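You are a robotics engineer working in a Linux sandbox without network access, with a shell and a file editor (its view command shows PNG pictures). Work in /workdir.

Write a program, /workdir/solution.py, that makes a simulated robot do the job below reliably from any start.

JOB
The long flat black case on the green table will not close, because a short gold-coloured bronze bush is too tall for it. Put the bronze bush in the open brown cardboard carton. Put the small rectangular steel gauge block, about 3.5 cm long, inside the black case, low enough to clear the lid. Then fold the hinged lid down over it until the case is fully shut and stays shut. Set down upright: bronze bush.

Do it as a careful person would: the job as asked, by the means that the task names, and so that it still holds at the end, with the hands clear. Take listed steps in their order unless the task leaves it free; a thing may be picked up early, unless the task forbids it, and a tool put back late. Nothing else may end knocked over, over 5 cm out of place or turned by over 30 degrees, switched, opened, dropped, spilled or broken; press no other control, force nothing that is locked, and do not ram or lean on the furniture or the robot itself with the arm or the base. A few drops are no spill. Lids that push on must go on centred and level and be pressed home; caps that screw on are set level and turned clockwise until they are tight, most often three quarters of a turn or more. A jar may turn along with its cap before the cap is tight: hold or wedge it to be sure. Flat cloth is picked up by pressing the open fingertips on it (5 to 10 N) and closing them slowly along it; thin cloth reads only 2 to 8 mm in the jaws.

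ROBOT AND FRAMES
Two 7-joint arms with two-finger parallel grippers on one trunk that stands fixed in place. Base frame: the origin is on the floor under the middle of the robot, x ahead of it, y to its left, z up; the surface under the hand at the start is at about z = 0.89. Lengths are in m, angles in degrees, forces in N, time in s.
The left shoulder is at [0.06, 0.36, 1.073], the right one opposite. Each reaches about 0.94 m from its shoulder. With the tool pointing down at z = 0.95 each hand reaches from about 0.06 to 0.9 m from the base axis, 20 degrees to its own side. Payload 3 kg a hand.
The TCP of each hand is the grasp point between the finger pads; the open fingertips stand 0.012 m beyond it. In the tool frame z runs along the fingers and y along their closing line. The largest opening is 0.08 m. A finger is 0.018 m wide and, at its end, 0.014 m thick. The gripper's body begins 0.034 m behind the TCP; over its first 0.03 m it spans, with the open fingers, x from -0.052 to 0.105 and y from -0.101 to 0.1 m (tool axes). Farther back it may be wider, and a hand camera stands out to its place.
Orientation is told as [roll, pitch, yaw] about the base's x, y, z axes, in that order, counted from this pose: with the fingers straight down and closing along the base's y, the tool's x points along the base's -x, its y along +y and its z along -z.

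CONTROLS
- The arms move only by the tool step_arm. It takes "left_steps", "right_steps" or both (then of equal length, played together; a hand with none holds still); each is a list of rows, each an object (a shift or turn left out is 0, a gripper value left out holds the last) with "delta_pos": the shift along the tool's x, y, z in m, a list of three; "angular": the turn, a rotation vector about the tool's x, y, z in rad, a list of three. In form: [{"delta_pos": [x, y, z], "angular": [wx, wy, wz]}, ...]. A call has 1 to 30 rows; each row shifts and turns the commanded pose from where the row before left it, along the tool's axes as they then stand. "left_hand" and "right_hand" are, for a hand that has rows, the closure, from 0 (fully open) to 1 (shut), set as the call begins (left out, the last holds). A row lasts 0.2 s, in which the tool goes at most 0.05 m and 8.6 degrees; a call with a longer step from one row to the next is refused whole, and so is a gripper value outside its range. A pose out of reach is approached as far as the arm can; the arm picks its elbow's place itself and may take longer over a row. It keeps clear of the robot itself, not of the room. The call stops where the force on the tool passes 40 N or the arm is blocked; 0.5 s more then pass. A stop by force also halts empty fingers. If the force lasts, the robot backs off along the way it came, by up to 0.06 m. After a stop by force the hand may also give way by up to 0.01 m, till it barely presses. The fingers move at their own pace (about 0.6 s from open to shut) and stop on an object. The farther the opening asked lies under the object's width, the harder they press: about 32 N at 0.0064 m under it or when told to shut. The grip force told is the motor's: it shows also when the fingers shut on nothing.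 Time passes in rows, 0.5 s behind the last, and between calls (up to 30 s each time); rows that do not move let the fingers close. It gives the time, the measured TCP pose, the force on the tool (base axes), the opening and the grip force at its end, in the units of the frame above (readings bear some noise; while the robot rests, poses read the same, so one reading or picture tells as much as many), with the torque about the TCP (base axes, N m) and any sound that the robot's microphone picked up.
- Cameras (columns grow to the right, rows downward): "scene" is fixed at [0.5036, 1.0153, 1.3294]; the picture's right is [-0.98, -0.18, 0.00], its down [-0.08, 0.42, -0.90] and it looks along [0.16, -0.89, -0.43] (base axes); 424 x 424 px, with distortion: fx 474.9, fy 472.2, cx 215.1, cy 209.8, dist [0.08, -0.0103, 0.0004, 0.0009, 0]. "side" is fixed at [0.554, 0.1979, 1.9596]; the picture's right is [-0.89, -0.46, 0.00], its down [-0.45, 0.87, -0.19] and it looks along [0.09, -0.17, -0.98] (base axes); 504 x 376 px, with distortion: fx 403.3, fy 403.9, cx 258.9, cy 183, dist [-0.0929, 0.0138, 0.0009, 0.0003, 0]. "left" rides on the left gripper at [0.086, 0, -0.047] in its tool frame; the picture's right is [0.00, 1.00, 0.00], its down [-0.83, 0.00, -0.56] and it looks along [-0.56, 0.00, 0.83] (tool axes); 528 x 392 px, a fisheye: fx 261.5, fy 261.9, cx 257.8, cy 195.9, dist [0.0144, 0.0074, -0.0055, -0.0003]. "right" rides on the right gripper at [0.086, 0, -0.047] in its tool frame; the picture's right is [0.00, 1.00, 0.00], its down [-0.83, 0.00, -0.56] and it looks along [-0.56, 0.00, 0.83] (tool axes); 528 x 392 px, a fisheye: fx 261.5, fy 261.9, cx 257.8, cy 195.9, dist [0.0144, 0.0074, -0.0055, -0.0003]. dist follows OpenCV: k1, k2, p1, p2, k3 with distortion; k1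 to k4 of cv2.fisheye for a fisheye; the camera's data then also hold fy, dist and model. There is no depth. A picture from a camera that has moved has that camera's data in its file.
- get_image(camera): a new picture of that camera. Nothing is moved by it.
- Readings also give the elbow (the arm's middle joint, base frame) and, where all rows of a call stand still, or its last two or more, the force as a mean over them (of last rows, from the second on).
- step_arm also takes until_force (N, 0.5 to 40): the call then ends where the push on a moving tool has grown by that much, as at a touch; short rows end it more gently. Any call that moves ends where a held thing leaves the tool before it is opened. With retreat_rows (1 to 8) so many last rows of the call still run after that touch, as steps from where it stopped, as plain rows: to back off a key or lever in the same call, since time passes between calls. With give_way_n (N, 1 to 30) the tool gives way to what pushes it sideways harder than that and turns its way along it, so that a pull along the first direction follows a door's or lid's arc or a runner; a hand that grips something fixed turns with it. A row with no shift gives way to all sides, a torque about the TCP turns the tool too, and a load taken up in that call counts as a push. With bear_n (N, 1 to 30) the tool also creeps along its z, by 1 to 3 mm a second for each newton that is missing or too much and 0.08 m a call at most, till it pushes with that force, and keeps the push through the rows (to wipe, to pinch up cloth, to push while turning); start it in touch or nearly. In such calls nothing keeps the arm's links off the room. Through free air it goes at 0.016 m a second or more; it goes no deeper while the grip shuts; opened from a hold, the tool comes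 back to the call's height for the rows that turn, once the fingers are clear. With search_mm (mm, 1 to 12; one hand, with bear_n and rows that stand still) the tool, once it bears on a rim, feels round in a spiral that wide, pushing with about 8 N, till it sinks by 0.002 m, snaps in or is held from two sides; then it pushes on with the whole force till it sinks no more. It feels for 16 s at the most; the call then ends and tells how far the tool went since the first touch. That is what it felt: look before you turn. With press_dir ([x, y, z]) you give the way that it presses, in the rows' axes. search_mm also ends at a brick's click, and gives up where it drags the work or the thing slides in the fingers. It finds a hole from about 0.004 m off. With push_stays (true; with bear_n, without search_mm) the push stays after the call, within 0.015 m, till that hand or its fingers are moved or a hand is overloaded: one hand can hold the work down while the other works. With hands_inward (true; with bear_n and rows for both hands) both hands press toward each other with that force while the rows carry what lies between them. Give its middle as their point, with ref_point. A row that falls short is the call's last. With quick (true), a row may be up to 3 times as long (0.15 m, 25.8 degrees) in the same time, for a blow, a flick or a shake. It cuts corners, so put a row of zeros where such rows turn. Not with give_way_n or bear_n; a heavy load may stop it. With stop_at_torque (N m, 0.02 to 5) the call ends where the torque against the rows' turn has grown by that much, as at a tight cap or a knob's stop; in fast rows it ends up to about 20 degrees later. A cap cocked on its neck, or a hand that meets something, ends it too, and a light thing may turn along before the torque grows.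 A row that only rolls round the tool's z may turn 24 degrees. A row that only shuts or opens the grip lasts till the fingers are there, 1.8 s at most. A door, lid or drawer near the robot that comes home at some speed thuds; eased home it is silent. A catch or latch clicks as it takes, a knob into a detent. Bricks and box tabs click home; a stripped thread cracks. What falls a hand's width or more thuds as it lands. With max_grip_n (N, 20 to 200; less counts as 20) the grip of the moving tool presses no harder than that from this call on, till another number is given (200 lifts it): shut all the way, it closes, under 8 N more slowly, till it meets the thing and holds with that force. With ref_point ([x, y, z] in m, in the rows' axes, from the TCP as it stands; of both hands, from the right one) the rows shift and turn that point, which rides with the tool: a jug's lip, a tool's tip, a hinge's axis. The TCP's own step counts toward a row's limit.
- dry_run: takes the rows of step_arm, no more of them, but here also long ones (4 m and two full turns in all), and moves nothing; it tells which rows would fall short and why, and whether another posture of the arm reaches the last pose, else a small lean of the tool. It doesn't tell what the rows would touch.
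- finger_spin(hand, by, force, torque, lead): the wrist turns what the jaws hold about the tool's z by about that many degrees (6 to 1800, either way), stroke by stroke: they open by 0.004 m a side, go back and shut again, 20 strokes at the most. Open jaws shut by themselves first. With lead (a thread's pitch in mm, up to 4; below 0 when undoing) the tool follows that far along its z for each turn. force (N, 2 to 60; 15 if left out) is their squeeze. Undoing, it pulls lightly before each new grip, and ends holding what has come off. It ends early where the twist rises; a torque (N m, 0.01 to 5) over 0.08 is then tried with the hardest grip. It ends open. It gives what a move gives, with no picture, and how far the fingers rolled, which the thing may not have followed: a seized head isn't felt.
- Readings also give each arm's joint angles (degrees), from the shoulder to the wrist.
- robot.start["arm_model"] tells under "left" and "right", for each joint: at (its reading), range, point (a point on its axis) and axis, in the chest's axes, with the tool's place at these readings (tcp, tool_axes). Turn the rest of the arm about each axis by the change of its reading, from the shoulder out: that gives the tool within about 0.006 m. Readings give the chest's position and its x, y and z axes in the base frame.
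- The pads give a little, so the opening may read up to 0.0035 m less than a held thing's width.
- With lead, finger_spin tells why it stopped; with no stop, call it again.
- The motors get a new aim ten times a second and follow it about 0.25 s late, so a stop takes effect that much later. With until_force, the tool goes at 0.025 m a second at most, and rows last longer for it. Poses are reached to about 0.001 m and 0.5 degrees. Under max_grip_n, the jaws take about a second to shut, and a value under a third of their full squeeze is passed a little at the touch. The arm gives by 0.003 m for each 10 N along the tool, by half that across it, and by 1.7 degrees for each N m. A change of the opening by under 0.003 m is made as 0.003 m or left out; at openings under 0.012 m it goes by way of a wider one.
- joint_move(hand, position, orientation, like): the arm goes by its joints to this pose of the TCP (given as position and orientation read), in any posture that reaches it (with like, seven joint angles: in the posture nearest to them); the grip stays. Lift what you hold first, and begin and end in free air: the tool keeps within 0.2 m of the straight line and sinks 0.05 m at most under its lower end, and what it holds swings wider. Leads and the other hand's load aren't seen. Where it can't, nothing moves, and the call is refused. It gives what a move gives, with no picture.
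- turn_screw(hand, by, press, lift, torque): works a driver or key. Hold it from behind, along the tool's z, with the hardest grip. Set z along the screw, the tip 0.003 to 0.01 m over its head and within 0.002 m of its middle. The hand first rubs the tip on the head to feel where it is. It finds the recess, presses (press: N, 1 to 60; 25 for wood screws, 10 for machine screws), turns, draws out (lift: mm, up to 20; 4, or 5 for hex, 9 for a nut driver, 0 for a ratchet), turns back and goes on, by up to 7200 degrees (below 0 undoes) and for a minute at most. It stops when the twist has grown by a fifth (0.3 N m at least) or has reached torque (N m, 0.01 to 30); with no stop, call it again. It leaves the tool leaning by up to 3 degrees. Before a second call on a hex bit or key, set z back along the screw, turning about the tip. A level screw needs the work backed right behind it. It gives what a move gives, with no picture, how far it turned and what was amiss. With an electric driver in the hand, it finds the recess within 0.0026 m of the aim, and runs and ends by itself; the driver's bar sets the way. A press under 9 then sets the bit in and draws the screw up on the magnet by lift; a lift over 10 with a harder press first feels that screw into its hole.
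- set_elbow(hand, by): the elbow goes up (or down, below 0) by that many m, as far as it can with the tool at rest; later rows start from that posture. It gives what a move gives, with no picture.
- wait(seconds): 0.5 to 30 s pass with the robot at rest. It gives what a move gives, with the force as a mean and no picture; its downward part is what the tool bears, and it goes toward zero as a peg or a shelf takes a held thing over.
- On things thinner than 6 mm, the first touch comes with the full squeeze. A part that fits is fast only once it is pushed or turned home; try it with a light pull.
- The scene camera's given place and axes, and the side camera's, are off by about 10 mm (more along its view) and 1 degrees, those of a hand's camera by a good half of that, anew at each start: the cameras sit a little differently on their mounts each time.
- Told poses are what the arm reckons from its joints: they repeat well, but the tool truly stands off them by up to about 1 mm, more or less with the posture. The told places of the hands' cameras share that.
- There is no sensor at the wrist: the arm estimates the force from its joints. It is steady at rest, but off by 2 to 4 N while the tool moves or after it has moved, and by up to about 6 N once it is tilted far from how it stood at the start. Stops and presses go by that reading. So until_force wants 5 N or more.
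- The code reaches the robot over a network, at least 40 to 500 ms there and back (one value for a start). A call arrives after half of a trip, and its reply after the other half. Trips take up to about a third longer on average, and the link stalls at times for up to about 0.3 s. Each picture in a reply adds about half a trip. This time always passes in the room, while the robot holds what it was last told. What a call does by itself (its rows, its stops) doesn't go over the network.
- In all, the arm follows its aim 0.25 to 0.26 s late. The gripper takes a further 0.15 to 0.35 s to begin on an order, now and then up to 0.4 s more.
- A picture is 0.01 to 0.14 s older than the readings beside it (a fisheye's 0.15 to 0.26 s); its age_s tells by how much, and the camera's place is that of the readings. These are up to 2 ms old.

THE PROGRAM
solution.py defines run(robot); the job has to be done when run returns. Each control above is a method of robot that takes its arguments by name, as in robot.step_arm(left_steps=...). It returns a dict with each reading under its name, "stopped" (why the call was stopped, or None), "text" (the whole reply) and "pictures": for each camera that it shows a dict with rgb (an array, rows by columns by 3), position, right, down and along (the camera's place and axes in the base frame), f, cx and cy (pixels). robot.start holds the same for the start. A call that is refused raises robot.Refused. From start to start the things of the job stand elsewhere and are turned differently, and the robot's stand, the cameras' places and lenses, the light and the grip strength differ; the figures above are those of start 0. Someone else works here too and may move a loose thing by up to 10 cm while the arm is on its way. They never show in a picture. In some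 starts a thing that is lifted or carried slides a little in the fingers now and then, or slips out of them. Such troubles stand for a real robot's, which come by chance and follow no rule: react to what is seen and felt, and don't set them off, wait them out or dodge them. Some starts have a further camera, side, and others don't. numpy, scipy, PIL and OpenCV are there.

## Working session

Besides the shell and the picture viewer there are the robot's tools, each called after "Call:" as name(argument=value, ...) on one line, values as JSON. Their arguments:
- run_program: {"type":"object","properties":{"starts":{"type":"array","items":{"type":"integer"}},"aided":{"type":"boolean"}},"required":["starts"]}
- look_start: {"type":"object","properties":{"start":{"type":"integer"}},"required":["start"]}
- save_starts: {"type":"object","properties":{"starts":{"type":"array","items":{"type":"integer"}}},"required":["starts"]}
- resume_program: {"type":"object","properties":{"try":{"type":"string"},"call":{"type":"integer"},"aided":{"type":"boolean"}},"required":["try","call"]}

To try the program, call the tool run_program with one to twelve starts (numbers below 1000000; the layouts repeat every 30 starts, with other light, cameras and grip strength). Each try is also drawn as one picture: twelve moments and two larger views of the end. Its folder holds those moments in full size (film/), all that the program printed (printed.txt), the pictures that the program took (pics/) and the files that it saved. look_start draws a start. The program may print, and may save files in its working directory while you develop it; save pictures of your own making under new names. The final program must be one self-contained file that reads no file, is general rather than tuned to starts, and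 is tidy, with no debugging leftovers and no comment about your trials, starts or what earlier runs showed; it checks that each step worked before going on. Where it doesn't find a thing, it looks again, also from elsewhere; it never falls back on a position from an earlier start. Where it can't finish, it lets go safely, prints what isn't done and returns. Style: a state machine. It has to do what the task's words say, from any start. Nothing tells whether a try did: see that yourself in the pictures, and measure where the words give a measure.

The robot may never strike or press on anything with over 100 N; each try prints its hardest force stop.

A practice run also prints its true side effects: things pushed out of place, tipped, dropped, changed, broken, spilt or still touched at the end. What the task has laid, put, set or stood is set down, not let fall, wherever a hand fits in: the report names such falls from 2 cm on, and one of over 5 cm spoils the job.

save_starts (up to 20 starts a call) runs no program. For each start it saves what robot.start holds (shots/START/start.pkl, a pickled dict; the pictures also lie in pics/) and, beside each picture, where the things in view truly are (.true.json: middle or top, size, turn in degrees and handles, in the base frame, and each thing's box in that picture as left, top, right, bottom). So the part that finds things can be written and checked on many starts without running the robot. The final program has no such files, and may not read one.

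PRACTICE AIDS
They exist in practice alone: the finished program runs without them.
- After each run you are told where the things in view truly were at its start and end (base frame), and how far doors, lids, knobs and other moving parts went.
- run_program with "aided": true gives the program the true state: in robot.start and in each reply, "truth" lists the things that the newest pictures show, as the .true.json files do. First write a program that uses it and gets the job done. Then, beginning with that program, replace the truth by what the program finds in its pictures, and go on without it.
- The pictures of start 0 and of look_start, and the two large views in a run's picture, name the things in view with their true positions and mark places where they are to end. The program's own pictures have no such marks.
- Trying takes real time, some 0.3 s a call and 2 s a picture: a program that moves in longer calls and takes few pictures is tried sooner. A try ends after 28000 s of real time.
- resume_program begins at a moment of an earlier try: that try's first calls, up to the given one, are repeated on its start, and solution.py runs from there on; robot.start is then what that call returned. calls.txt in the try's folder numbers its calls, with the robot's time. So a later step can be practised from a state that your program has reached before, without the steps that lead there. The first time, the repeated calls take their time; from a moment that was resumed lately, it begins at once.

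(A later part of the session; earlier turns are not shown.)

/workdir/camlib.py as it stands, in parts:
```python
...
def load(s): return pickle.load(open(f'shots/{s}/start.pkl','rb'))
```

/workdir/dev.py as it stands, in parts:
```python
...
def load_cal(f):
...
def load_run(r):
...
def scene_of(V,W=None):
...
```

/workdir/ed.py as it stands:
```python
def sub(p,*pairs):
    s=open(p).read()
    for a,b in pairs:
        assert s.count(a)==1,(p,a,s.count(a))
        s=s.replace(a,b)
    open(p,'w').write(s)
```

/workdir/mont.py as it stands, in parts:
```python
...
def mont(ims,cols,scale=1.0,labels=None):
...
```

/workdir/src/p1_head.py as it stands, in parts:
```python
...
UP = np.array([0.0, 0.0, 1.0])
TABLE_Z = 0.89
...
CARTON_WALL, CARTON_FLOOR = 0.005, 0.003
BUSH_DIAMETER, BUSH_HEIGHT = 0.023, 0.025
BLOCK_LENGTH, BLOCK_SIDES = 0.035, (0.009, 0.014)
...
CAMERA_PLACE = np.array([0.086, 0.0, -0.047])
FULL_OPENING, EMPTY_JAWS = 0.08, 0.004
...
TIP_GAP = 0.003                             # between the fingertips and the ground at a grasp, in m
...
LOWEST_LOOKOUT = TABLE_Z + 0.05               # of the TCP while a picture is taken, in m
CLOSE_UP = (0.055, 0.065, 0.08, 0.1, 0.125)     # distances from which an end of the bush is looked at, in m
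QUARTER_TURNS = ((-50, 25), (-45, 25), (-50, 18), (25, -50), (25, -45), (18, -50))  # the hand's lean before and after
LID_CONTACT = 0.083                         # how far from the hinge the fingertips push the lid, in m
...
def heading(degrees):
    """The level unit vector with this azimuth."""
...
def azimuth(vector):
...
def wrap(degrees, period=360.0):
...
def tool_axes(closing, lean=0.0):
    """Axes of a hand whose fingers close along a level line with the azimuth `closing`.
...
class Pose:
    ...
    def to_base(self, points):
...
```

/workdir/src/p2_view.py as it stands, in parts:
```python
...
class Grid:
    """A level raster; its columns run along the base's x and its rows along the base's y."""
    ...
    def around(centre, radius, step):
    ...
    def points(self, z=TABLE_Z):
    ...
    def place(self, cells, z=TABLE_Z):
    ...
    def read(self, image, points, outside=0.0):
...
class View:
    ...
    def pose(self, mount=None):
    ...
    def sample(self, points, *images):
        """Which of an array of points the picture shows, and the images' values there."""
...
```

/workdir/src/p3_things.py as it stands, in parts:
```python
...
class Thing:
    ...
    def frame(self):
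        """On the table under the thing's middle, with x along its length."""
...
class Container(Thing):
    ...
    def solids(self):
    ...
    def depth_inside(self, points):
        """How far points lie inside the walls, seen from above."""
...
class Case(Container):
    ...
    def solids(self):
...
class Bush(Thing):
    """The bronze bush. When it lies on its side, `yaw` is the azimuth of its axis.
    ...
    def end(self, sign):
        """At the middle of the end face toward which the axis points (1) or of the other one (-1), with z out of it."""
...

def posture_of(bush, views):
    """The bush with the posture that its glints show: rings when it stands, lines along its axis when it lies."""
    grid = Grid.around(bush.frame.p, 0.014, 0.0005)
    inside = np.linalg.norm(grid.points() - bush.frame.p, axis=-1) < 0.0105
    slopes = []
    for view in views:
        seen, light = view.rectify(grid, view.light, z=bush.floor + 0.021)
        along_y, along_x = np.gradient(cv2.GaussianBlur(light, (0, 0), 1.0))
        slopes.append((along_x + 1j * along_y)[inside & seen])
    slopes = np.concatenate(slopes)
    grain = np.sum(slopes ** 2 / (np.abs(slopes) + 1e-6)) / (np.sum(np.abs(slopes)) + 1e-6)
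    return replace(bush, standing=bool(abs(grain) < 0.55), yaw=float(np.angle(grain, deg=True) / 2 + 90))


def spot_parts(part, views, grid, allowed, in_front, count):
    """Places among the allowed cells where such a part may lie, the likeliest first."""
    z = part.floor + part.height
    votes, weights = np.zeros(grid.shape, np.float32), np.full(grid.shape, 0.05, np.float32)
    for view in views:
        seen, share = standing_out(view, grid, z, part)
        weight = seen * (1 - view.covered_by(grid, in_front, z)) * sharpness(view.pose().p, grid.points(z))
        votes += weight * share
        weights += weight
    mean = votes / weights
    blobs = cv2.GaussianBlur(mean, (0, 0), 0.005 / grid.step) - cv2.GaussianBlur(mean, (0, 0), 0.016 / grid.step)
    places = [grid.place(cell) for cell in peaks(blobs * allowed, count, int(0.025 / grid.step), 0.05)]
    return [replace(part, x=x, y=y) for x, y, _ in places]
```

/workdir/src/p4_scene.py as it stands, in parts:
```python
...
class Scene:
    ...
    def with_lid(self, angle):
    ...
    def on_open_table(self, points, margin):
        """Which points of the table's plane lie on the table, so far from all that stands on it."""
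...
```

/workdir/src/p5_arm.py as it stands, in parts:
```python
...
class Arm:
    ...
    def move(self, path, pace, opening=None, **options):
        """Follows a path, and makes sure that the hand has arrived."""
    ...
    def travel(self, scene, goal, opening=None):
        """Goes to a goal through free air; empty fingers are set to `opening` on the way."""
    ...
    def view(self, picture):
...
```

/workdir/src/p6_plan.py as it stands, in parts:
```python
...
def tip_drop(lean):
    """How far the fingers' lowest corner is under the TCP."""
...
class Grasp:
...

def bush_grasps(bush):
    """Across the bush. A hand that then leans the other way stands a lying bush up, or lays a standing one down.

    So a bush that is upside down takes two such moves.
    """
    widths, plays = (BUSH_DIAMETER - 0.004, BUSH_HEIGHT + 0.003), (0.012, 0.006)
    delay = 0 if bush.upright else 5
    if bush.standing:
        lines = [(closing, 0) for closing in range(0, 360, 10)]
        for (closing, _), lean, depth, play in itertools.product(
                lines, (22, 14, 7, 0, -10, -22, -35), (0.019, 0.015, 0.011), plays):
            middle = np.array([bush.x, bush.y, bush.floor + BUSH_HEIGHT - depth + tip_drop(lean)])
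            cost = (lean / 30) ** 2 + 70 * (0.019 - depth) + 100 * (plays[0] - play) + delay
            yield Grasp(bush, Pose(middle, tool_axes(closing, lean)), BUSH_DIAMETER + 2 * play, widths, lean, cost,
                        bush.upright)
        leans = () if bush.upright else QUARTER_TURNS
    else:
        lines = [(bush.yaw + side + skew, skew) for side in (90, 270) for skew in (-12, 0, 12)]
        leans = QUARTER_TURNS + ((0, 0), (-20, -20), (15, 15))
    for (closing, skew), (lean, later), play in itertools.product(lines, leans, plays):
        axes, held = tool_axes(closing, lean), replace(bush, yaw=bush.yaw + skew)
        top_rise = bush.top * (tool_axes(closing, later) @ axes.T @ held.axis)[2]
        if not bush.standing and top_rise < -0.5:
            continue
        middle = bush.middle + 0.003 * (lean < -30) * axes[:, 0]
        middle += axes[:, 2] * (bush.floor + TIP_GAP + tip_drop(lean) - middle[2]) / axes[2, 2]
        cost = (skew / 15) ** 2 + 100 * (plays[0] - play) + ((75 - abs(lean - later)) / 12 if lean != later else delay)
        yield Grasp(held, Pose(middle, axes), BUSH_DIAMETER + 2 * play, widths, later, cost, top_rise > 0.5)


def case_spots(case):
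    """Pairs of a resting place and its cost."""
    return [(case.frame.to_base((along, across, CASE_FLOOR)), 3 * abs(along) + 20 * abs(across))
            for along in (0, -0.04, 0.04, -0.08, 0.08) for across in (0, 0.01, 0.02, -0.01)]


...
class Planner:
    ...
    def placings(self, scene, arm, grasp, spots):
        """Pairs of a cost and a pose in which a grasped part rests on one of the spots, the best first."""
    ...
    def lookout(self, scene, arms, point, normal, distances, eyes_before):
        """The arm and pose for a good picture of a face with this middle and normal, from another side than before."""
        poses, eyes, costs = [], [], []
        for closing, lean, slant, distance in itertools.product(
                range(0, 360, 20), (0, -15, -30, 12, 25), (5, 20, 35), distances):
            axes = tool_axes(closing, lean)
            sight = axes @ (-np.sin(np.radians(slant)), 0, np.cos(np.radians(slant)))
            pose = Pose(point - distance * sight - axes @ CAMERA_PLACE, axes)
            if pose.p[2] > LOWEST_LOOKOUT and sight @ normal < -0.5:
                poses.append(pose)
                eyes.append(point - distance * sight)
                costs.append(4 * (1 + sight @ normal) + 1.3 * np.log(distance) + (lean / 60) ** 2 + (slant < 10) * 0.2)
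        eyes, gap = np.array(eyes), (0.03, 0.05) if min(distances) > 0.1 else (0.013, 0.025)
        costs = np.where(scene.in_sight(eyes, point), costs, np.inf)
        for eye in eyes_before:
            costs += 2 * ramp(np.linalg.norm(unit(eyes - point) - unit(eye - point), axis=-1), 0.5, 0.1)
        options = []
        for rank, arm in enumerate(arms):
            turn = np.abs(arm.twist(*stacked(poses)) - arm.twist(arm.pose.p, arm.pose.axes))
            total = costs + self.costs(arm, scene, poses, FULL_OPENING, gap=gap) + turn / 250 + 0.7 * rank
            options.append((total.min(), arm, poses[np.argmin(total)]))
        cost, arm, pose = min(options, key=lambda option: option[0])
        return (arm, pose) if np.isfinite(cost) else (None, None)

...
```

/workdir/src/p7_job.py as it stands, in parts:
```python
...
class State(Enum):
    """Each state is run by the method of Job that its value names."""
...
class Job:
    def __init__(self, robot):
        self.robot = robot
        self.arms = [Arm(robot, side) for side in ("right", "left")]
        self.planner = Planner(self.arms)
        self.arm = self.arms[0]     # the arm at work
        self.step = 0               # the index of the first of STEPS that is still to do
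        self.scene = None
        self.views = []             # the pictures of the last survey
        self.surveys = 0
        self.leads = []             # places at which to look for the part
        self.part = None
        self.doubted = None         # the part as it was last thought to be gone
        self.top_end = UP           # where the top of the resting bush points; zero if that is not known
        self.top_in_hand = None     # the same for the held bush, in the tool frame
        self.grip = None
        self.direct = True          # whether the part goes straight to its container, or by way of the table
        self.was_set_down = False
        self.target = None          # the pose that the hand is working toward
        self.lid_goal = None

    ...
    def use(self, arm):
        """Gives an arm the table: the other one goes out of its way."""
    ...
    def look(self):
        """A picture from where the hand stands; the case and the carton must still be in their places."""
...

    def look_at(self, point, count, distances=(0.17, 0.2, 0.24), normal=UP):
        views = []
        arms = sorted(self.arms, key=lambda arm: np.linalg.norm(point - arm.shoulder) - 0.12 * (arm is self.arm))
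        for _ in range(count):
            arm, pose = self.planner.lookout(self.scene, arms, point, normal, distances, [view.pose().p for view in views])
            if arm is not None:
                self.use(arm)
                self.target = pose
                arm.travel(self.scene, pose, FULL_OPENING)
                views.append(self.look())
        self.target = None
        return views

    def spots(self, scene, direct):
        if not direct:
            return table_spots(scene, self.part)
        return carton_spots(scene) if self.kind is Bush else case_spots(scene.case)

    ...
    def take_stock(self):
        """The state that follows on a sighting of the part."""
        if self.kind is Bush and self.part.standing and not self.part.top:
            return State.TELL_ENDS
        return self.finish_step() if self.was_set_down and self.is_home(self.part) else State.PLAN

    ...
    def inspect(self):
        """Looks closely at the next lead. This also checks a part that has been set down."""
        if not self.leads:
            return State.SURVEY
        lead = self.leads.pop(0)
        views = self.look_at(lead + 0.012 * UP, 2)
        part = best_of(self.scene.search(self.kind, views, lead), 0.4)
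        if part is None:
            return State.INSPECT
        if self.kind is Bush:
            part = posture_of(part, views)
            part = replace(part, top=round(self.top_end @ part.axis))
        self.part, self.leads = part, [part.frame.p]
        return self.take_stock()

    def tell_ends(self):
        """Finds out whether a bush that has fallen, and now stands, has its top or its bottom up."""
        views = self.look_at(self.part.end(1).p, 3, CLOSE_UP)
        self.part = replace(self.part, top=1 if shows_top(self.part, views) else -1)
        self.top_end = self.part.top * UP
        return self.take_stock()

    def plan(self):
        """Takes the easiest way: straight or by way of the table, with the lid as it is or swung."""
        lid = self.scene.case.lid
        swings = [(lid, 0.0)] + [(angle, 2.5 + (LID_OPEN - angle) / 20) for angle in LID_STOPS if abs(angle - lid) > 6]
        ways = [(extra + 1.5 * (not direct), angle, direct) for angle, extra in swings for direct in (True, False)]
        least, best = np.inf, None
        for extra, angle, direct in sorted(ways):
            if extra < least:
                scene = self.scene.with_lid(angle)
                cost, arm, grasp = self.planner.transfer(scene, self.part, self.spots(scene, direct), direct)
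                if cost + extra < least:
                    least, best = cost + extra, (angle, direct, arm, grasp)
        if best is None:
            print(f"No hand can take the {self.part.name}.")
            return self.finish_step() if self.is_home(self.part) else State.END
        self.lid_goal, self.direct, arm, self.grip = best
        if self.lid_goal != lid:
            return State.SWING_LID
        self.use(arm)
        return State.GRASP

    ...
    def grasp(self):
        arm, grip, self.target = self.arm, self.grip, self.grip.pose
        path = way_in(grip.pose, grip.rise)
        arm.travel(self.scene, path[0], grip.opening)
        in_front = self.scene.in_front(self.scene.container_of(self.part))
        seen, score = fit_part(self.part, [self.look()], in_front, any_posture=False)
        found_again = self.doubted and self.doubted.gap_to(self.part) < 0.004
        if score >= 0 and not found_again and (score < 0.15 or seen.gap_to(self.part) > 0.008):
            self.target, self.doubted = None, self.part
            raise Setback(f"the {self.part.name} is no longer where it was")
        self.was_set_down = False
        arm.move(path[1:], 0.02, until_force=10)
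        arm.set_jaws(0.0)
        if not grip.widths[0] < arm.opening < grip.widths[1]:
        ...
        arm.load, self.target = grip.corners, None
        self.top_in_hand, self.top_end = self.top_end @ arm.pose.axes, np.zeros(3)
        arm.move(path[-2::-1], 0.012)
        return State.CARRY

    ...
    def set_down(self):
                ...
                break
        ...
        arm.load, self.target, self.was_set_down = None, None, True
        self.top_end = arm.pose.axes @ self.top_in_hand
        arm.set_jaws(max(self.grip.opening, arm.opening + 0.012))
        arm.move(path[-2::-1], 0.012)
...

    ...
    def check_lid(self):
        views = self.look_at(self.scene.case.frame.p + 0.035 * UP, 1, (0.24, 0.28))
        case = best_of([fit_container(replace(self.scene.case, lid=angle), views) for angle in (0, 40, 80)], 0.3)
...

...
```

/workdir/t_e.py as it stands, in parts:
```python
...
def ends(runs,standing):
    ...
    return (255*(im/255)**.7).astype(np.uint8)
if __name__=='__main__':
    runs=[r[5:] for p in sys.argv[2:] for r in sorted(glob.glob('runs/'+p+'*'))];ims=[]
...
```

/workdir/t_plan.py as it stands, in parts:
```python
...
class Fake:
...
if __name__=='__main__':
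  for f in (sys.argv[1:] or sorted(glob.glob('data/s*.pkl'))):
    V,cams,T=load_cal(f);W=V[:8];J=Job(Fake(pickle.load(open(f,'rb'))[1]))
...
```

View /tmp/e1.png

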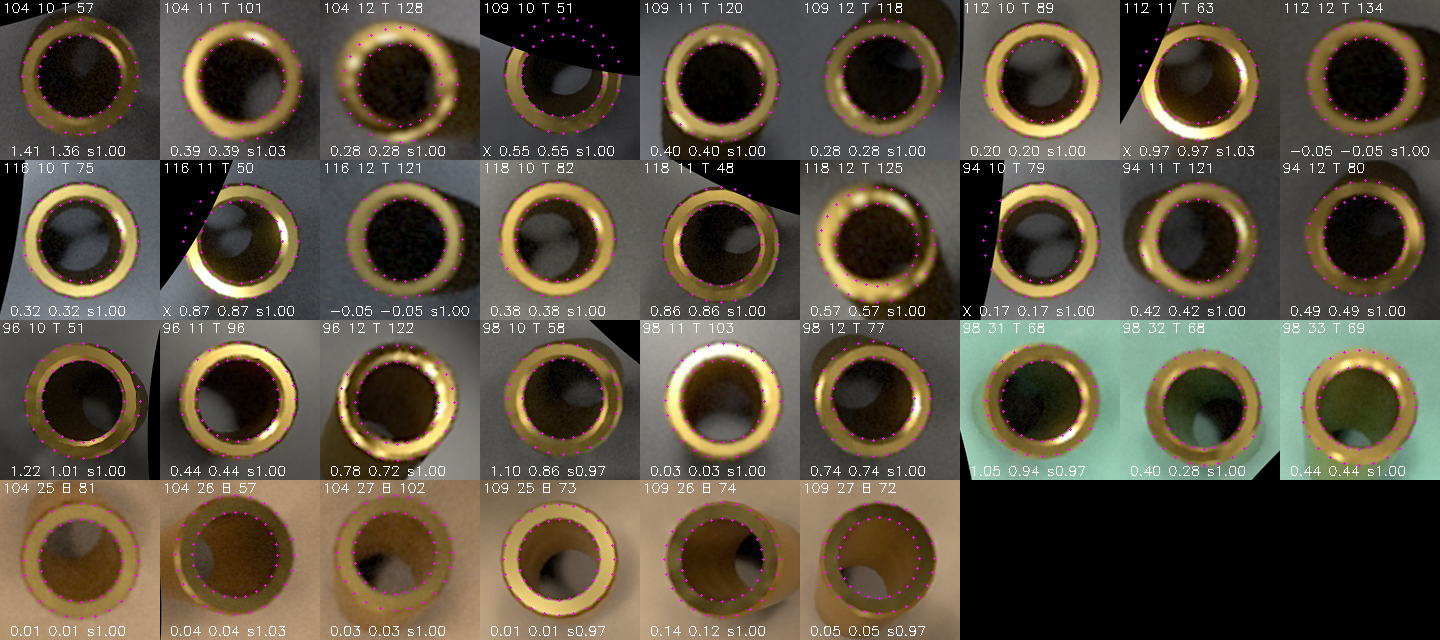

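View /tmp/e.png

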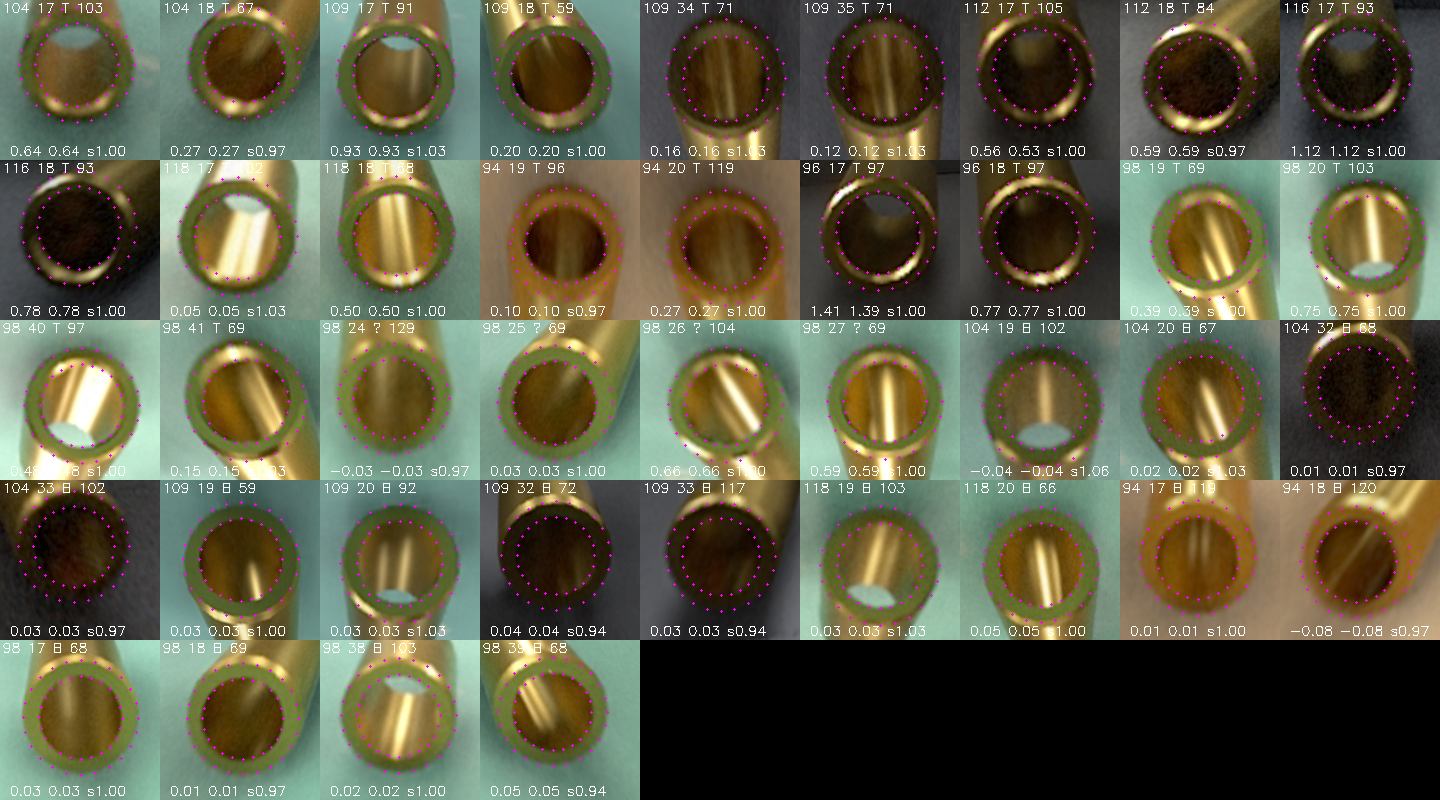

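```bash
cd /workdir && python3 - <<'E'
from ed import sub
sub('src/p1_head.py',('BUSH_DIAMETER, BUSH_HEIGHT = 0.023, 0.025','BUSH_DIAMETER, BUSH_BORE, BUSH_HEIGHT = 0.023, 0.0165, 0.025'))
sub('src/p3_things.py',('''def spot_parts(''','''def chamfer_glint(view, end):
    """How much the edge of the bush's bore outshines its surroundings, or None if the picture doesn't show it.

    Only at the bush's top end is that edge chamfered, so that it catches the light.
    """
    grid = Grid.around((0, 0), 0.018, 0.0002)
    plane = grid.points(0)
    seen, *images = view.sample(end.to_base(plane), view.light, view.greenness / 2)
    slopes = [slopes_of(image, 1.5) for image in images]
    edges = seen * sum(slope ** 2 / (np.abs(slope) ** 2 + 0.001) ** 0.75 for slope in slopes)
    places = plane[..., 0] + 1j * plane[..., 1]
    circles = sum(np.exp(2j * np.angle(places) - ((np.abs(places) - diameter / 2) / 0.0004) ** 2)
                  for diameter in (BUSH_BORE, BUSH_DIAMETER))
    fit = sum(cv2.filter2D(np.float32(part(edges)), -1, np.float32(part(circles))) for part in (np.real, np.imag))
    centre = grid.place(cv2.minMaxLoc(fit, np.uint8(np.abs(places) < 0.0035))[3], 0)

    radii = BUSH_BORE / 2 + np.array([-0.001, 0.0003, 0.0006, 0.0009, 0.002])
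    rings = centre + np.multiply.outer(radii, [heading(angle) for angle in range(0, 360, 5)])
    seen, light = view.sample(end.to_base(rings), view.light)
    bore, *edge, face = (light + np.roll(light, 1, axis=1) + np.roll(light, -1, axis=1)) / 3
    return float(np.sort(np.max(edge, axis=0) - np.maximum(bore, face))[-10:].mean()) if seen.all() else None


def spot_parts('''),
('''        along_y, along_x = np.gradient(cv2.GaussianBlur(light, (0, 0), 1.0))
        slopes.append((along_x + 1j * along_y)[inside & seen])
''','''        slopes.append(slopes_of(light, 1.0)[inside & seen])
'''),
('''def posture_of(''','''def slopes_of(image, blur):
    """The gradient of an image, as complex numbers."""
    along_y, along_x = np.gradient(cv2.GaussianBlur(image, (0, 0), blur))
    return along_x + 1j * along_y


def posture_of('''))
sub('src/p6_plan.py',('(5, 20, 35), distances','(5, 13, 22, 35), distances'),
('''            if pose.p[2] > LOWEST_LOOKOUT and sight @ normal < -0.5:''','''            in_picture = np.radians(slant + 9) * distance > 0.02
            if in_picture and pose.p[2] > LOWEST_LOOKOUT and sight @ normal < -0.5:'''))
s=open('src/p6_plan.py').read()
a=s.index('def bush_grasps');b=s.index('def case_spots')
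s=s[:a]+'''def bush_holds(bush):
    """The closing lines for a bush, each with its skew and the hand's leans before and after the move.

    Jaws that are askew turn a lying bush as they shut. A hand that leans the other way after the move stands a
    lying bush up, or lays a standing one down; so a bush that is upside down takes two such moves.
    """
    level = [(lean, lean) for lean in (22, 14, 7, 0, -10, -22, -35)]
    if bush.standing:
        return [(closing, 0, *leans) for closing in range(0, 360, 10)
                for leans in level + list(() if bush.upright else QUARTER_TURNS)]
    return [(bush.yaw + side + skew, skew, *leans) for side in range(0, 360, 90) for skew in range(-36, 37, 12)
            for leans in level + list(QUARTER_TURNS if side % 180 and abs(skew) < 30 else ())]


def bush_grasps(bush):
    corners = bush.solids()[0] - bush.middle
    for (closing, skew, lean, later), play in itertools.product(bush_holds(bush), (0.012, 0.006)):
        axes, held = tool_axes(closing, lean), replace(bush, yaw=bush.yaw + skew)
        top_rise = bush.top * (tool_axes(closing, later) @ axes.T @ held.axis)[2]
        if top_rise < -0.5 and not bush.standing:
            continue
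        cost = (skew / 18) ** 2 + 100 * (0.012 - play)
        if lean == later:
            cost += (lean / 30) ** 2 + (0 if bush.upright else 5)
            gaps = (0.006, 0.01, 0.014) if bush.standing else (TIP_GAP,)
            places = [(bush.frame.p + shift * heading(closing + 90), gap, 70 * (gap - gaps[0]) + 150 * abs(shift))
                      for gap in gaps for shift in (0, -0.004, 0.004)]
        else:
            cost += (75 - abs(lean - later)) / 12
            middle = bush.middle + 0.003 * (lean < -30) * axes[:, 0]
            places = [(middle + axes[:, 2] * (bush.floor + TIP_GAP + tip_drop(lean) - middle[2]) / axes[2, 2], TIP_GAP, 0)]
        span = 2 * np.abs(corners @ axes[:, 1]).max()
        for (x, y, _), gap, extra in places:
            yield Grasp(held, Pose(np.array([x, y, bush.floor + gap + tip_drop(lean)]), axes), span + 2 * play,
                        (BUSH_DIAMETER - 0.004, span + 0.003), later, cost + extra, top_rise > 0.5)


'''+s[b:]
open('src/p6_plan.py','w').write(s)
E
cat > t_g2.py <<'E'
from t_e import *
from collections import defaultdict
R=defaultdict(list)
runs=[r[5:] for r in sorted(glob.glob('runs/01[0-9]*'))]
for st in (True,False):
    for r,i,v,b,s,top in ends(runs,st): R[(st,top,r,round(b.x,3),s)].append(chamfer_glint(v,b.end(s)))
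for r in sorted(glob.glob('runs/009*')):
    V,D=load_run(r[5:])
    for i,d in enumerate(D['views']):
        if d['state'] in('ends','tell_ends'):
            t=d['truth']['bronze bush'];c=t.get('now',t['centre'])
            if t['tilt'] in(0,180): R[(True,1 if t['tilt']==0 else -1,r[5:],c[0],1)].append(chamfer_glint(V[i],Bush(c[0],c[1],0,t['foot_top_z'][0]).end(1)))
for k in sorted(R):
    g=[x for x in R[k] if x is not None];print(k[:3],'%.2f'%np.mean(g) if g else None,np.round(g,2))
E
python3 t_g2.py
cat > t_fall.py <<'E'
from t_plan import *
import multiprocessing as mp
def chain(J,b):
    out=[];S0=J.scene
    for k in range(5):
        J.part=b;J.was_set_down=False
        import io,contextlib
        with contextlib.redirect_stdout(io.StringIO()): st=J.plan()
        if st is State.SWING_LID: J.scene=J.scene.with_lid(J.lid_goal);out.append('swing');continue
        if st is not State.GRASP: out.append('NONE');break
        g=J.grip;P=J.planner.placings(J.scene,J.arm,g,J.spots(J.scene,J.direct))
        if not P: out.append('NOPLACE');break
        P=P[0][1];ax=P.axes@g.pose.axes.T@g.held.axis;c=P.to_base(g.corners.mean(0))
        out.append('%.0f>%.0f sk%.0f'%(np.degrees(np.arcsin(-g.pose.axes[2,0])),g.lean,g.held.yaw-b.yaw))
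        if J.direct: break
        b=Bush(c[0],c[1],azimuth(ax),TABLE_Z,abs(ax[2])>.7);b=replace(b,top=round(J.part.top*ax@b.axis))
    J.scene=S0;return out
def work(f):
    V,cams,T=load_cal(f);J=Job(Fake(pickle.load(open(f,'rb'))[1]));J.scene=S=scene_of(V);J.use=lambda a:setattr(J,'arm',a)
    rng=np.random.default_rng(int(f[6:-4]));res=[]
    for k in range(int(sys.argv[2])):
        while True:
            yaw=rng.uniform(0,360);st=rng.random()<.2
            if sys.argv[1]=='case': loc=np.array([rng.uniform(-.13,.13),rng.uniform(-.04,.04),0]);p=S.case.frame.to_base(loc);fl=S.case.floor
            elif sys.argv[1]=='carton': loc=np.array([rng.uniform(-.16,.16),rng.uniform(-.08,.08),0]);p=S.carton.frame.to_base(loc);fl=S.carton.floor
            else: loc=np.array([rng.uniform(-.17,.17),rng.uniform(.05,.2),0]);p=S.case.frame.to_base(loc);fl=TABLE_Z
            b=Bush(p[0],p[1],yaw,fl,st,-1 if st else 1);c=b.solids()[0]
            if sys.argv[1]=='table':
                if S.on_open_table(c*(1,1,0)+TABLE_Z*UP,0.001).all(): break
            elif (getattr(S,sys.argv[1]).depth_inside(c)>0).all(): break
        t=time.time();o=chain(J,b)
        res.append((f[5:-4],loc[:2].round(3).tolist(),'stand' if st else round(wrap(yaw-(S.carton.yaw if sys.argv[1]=='carton' else S.case.yaw))),o,'%.0fs'%(time.time()-t)))
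    return res
if __name__=='__main__':
    R=sum(mp.Pool().map(work,sorted(glob.glob('data/s*.pkl'))[::int(sys.argv[3])]),[])
    for r in R:
        if 'NO' in str(r[3]) or len(r[3])>3: print(r)
    print(len(R),Counter(len(r[3]) if 'NO' not in str(r[3]) else 'fail' for r in R),np.mean([float(r[4][:-1]) for r in R]))
E
nproc; ls data | head -70 | tr '\n' ' '
```

```text
(False, -1, '010_start104') 0.05 [0.07 0.02]
(False, -1, '010_start104') 0.01 [-0.04  0.06]
(False, -1, '010_start109') 0.04 [0.05 0.04]
(False, -1, '010_start109') 0.04 [0.03 0.06]
(False, -1, '010_start118') 0.04 [0.02 0.05]
(False, -1, '010_start94') -0.00 [ 0.01 -0.01]
(False, -1, '010_start98') 0.02 [0.02 0.02]
(False, -1, '010_start98') 0.02 [0.03 0.01]
(False, 0, '010_start98') 0.69 [0.76 0.62]
(False, 0, '010_start98') -0.00 [-0.02  0.02]
(False, 1, '010_start104') 0.66 [0.66 0.67]
(False, 1, '010_start109') 0.13 [0.1  0.15]
(False, 1, '010_start109') 0.53 [0.85 0.22]
(False, 1, '010_start112') 0.68 [0.54 0.82]
(False, 1, '010_start116') 1.00 [1.17 0.84]
(False, 1, '010_start118') 0.30 [0.05 0.55]
(False, 1, '010_start94') 0.23 [0.18 0.27]
(False, 1, '010_start96') 1.18 [1.53 0.83]
(False, 1, '010_start98') 0.26 [0.47 0.06]
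(False, 1, '010_start98') 0.60 [0.42 0.79]
(True, -1, '009_start65') 0.04 [ 0.02  0.06  0.06  0.02 -0.    0.13  0.02 -0.01]
(True, -1, '010_start104') 0.03 [0.02 0.03 0.03]
(True, -1, '010_start109') 0.07 [0.02 0.15 0.04]
(True, 1, '009_start62') None []
(True, 1, '009_start62') 0.61 [0.53 1.16 0.37 0.96 0.64 1.08 0.25 1.18 0.17 0.09 0.26]
(True, 1, '009_start62') 0.30 [0.33 0.16 0.64 0.16 0.19]
(True, 1, '009_start65') 0.39 [0.63 0.64 0.09 0.22]
(True, 1, '009_start65') 0.25 [0.25]
(True, 1, '009_start69') 0.42 [0.27 0.7  0.97 0.41 0.28 0.47 0.32 0.64 0.32 0.14 0.16 0.4 ]
(True, 1, '009_start69') 0.23 [0.23]
(True, 1, '009_start69') 0.27 [0.33 0.32 0.19 0.25]
(True, 1, '009_start70') 0.26 [0.26]
(True, 1, '009_start70') 0.32 [ 0.61  0.44  0.27 -0.04]
(True, 1, '009_start75') 0.30 [0.24 0.22 0.45 0.29]
(True, 1, '009_start75') 0.54 [0.52 0.74 1.3  0.45 0.14 0.32 1.33 0.72 0.25 0.21 0.3  0.21]
(True, 1, '009_start75') 0.47 [0.47]
(True, 1, '009_start77') 0.31 [0.01 0.69 0.07 0.8  0.35 0.41 0.11 0.72 0.01 0.06 0.16 0.35]
(True, 1, '009_start77') 0.15 [0.35 0.18 0.01 0.11 0.12]
(True, 1, '009_start80') 0.18 [0.11 0.03 0.53 0.21 0.04]
(True, 1, '009_start80') 0.41 [ 0.18  0.18  0.9   0.53  0.94  0.8  -0.    0.4   0.23  0.14  0.44  0.2 ]
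(True, 1, '009_start89') 0.13 [0.15 0.13 0.15 0.09]
(True, 1, '009_start89') 0.34 [0.59 0.75 0.14 0.38 0.37 0.2  0.17 0.75 0.14 0.13 0.24 0.2 ]
(True, 1, '010_start104') 0.67 [1.39 0.33 0.29]
(True, 1, '010_start109') 0.33 [0.37 0.29]
(True, 1, '010_start112') 0.08 [ 0.2  -0.05]
(True, 1, '010_start116') 0.14 [ 0.3  -0.01]
(True, 1, '010_start118') 0.62 [0.39 0.86 0.62]
(True, 1, '010_start94') 0.48 [0.47 0.49]
(True, 1, '010_start96') 0.83 [1.21 0.45 0.82]
(True, 1, '010_start98') 0.63 [1.11 0.04 0.75]
(True, 1, '010_start98') 0.65 [1.09 0.4  0.46]
2
m0.pkl m1.pkl m11.pkl m12.pkl m16.pkl m7.pkl s0.pkl s1.pkl s11.pkl s12.pkl s16.pkl s7.pkl 
```

```bash
cd /workdir && python3 - <<'E'
from ed import sub
sub('src/p6_plan.py',('list(() if bush.upright else QUARTER_TURNS)','list(QUARTER_TURNS if bush.top < 0 else ())'))
s=open('src/p7_job.py').read()
def cut(s,a,b,new):
    i=s.index(a);j=s.index(b,i);return s[:i]+new+s[j:]
s=cut(s,'        self.top_end = UP ','        self.grip = None','        self.kept_upright = True    # whether the bush is known to stand the right way up\n')
s=cut(s,'    def look_at(','    def spots(','''    def looks_at(self, point, count, distances=(0.17, 0.2, 0.24), normal=UP):
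        """Takes pictures of a face with this middle and normal, one by one and from different sides."""
        eyes = []
        arms = sorted(self.arms, key=lambda arm: np.linalg.norm(point - arm.shoulder) - 0.12 * (arm is self.arm))
        for _ in range(count):
            arm, pose = self.planner.lookout(self.scene, arms, point, normal, distances, eyes)
            if arm is None:
                return
            self.use(arm)
            self.target = pose
            arm.travel(self.scene, pose, FULL_OPENING)
            self.target = None
            eyes.append(pose.to_base(CAMERA_PLACE))
            yield self.look()

    def glint_at(self, end, count):
        """The mean of the two brightest glints at an end of the bush, or None if that end can't be seen."""
        glints = []
        for view in self.looks_at(end.p, count, CLOSE_UP, end.axes[:, 2]):
            glint = chamfer_glint(view, end)
            glints = glints if glint is None else sorted(glints + [glint])[-2:]
            if len(glints) == 2 and glints[0] > TOP_GLINT:
                break
        return np.mean(glints) if glints else None

''')
s=s.replace('''        if self.kind is Bush and self.part.standing and not self.part.top:
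            return State.TELL_ENDS
''','')
s=s.replace('views = self.look_at(lead + 0.012 * UP, 2)','views = list(self.looks_at(lead + 0.012 * UP, 2))')
s=s.replace('views = self.look_at(self.scene.case.frame.p + 0.035 * UP, 1, (0.24, 0.28))','views = list(self.looks_at(self.scene.case.frame.p + 0.035 * UP, 1, (0.24, 0.28)))')
s=cut(s,'''        if self.kind is Bush:
            part = posture_of''','    def plan(','''        if self.kind is Bush:
            part = posture_of(part, views)
            part = replace(part, top=int(self.kept_upright and part.standing))
        self.part, self.leads = part, [part.frame.p]
        return self.take_stock() if part.upright else State.TELL_ENDS

    def tell_ends(self):
        """Finds out which end of a bush that has fallen or been turned is its top."""
        bush = self.part
        if bush.standing:
            glint = self.glint_at(bush.end(1), 6)
            lead = 0 if glint is None else glint - TOP_GLINT
        else:
            glints = [self.glint_at(bush.end(sign), 2) for sign in (1, -1)]
            lead = np.subtract(*(TOP_GLINT / 2 if glint is None else glint for glint in glints))
        self.part = replace(bush, top=int(np.sign(lead)))
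        self.kept_upright = self.part.upright
        return self.take_stock()

''')
s=s.replace('''        self.top_in_hand, self.top_end = self.top_end @ arm.pose.axes, np.zeros(3)
''','''        self.kept_upright = False
''').replace('''        self.top_end = arm.pose.axes @ self.top_in_hand
''','''        self.kept_upright = self.grip.held.upright
''')
open('src/p7_job.py','w').write(s)
sub('src/p1_head.py',('''QUARTER_TURNS =''','''TOP_GLINT = 0.21                            # the least glint of the bush's top end, as a log ratio of brightness
QUARTER_TURNS ='''))
E
grep -n "top_end\|look_at(" src/*; time python3 t_fall.py case 25 2
```

```text
('s11', [-0.107, -0.026], 154, ['NONE'], '1s')
('s16', [0.116, -0.009], 'stand', ['-35>-35 sk0', '-45>25 sk0', '18>-50 sk0', '-10>-10 sk0'], '12s')
('s16', [-0.107, -0.027], -85, ['NONE'], '1s')
75 Counter({2: 42, 3: 27, 1: 3, 'fail': 2, 4: 1}) 6.013333333333334
real	5m11.821s
user	7m31.591s
sys	0m10.370s
```

```bash
cd /workdir && sed -i 's/extra + 1.5 \* (not direct)/extra + 4 * (not direct)/' src/p7_job.py && sed -i 's/len(r\[3\])>3/len(r[3])>2/' t_fall.py && time python3 t_fall.py case 12 2 && time python3 t_fall.py table 12 2
```

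```text
('s0', [0.06, -0.026], 'stand', ['25>-45 sk0', '18>-50 sk0', '-10>-10 sk0'], '9s')
('s11', [-0.112, -0.03], 96, ['swing', '-35>-35 sk-12', '-45>25 sk0'], '4s')
('s11', [0.014, -0.001], 36, ['14>14 sk-12', '18>-50 sk12', '-10>-10 sk0'], '8s')
('s16', [0.097, 0.028], 'stand', ['-45>25 sk0', '18>-50 sk0', '-10>-10 sk0'], '7s')
('s16', [0.07, -0.007], 48, ['22>22 sk-24', '25>-45 sk12', '-10>-10 sk0'], '7s')
('s16', [0.116, -0.009], 'stand', ['-35>-35 sk0', '-45>25 sk0', '18>-50 sk0', '-10>-10 sk0'], '11s')
('s16', [0.061, 0.002], 23, ['7>7 sk0', '25>-45 sk0', '-10>-10 sk0'], '8s')
36 Counter({2: 27, 3: 6, 1: 2, 4: 1}) 4.5
('s16', [0.156, 0.198], 54, ['14>14 sk0', '18>-50 sk0', '-10>-10 sk0'], '6s')
('s16', [-0.036, 0.092], 'stand', ['-45>25 sk0', '25>-45 sk0', '-10>-10 sk0'], '11s')
('s16', [0.021, 0.111], -18, ['0>0 sk0', '18>-50 sk12', '-10>-10 sk0'], '9s')
('s16', [0.157, 0.143], -50, ['22>22 sk0', '18>-50 sk0', '-10>-10 sk0'], '6s')
36 Counter({1: 18, 2: 14, 3: 4}) 3.3333333333333335
real	1m55.779s
user	2m53.777s
sys	0m4.233s

real	1m22.675s
user	2m8.866s
sys	0m3.402s
```

```bash
cd /workdir && cat t_18.py | head -50; python3 - <<'E'
from dev import *
V,D=load_run('008_start48')
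I=[i for i,d in enumerate(D['views']) if d['step']==1];print(I)
T=D['views'][-1]['truth']
for n in ('gauge block','open parts carton','black gauge case'): print(T[n])
S=scene_of(V);print(S.case,S.carton,[ (b.pose.p.round(3),b.half.round(3),azimuth(b.pose.axes[:,0])) for b in S.furniture])
cv2.imwrite('/tmp/e.png',mont([V[i].lens['rgb'][:,:,::-1] for i in I[:2]],2,1.3))
E
```

```text
from t_12 import *
V,D=load_run('008_start48');S0=scene_of(V);J=Job(Fake(D['start']));print(S0.case,S0.carton,S0.furniture[0].corners()[:,:2].round(3).tolist()[::2])
for lid in (105,):
  S=S0.with_lid(lid)
  for a in J.arms:
    res=[]
    for lean in (-53,-50,-47,-44,-40,-35,-28,25,18):
        for c in range(0,360,4):
            A=tool_axes(c,lean)
            p=np.array([0.900,0.025,TABLE_Z+TIP_GAP+tip_drop(lean)])-0.004*heading(azimuth(A[:,2]))
            r=a.spare_reach(p,A)
            if r>-0.004: res.append((a.clearance(S,p[None],A[None],0.048)[0],r,lean,c,p,A))
    for g,r,lean,c,p,A in sorted(res,key=lambda x:-x[0])[:6]: print(lid,a.side,lean,c,'reach %.0f tw %.0f'%(r*1e3,a.twist(p,A)),why(a,S,p,A,.048))
[17, 18]
{'name': 'gauge block', 'centre': [0.899, 0.025, 0.897], 'size': [0.009, 0.035, 0.014], 'yaw': -140.0, 'tilt': 0, 'foot_top_z': [0.89, 0.904]}
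{'name': 'open parts carton', 'centre': [0.691, 0.157, 0.92], 'size': [0.36, 0.17, 0.06], 'yaw': -176.0, 'tilt': 0, 'foot_top_z': [0.89, 0.95]}
{'name': 'black gauge case', 'centre': [0.659, -0.065, 0.899], 'size': [0.1, 0.28, 0.018], 'yaw': 93.0, 'tilt': 0, 'foot_top_z': [0.89, 0.908]}
Case(x=np.float64(0.6585000000000001), y=np.float64(-0.06750000000000006), yaw=np.float64(2.4375), lid=105.0) Carton(x=np.float64(0.6945000000000001), y=np.float64(0.15700000000000003), yaw=np.float64(3.0)) [(array([1.121, 0.299, 0.954]), array([0.305, 0.2  , 0.021]), -91.125), (array([1.148, 0.299, 0.932]), array([0.335, 0.173, 0.042]), -91.125)]
```

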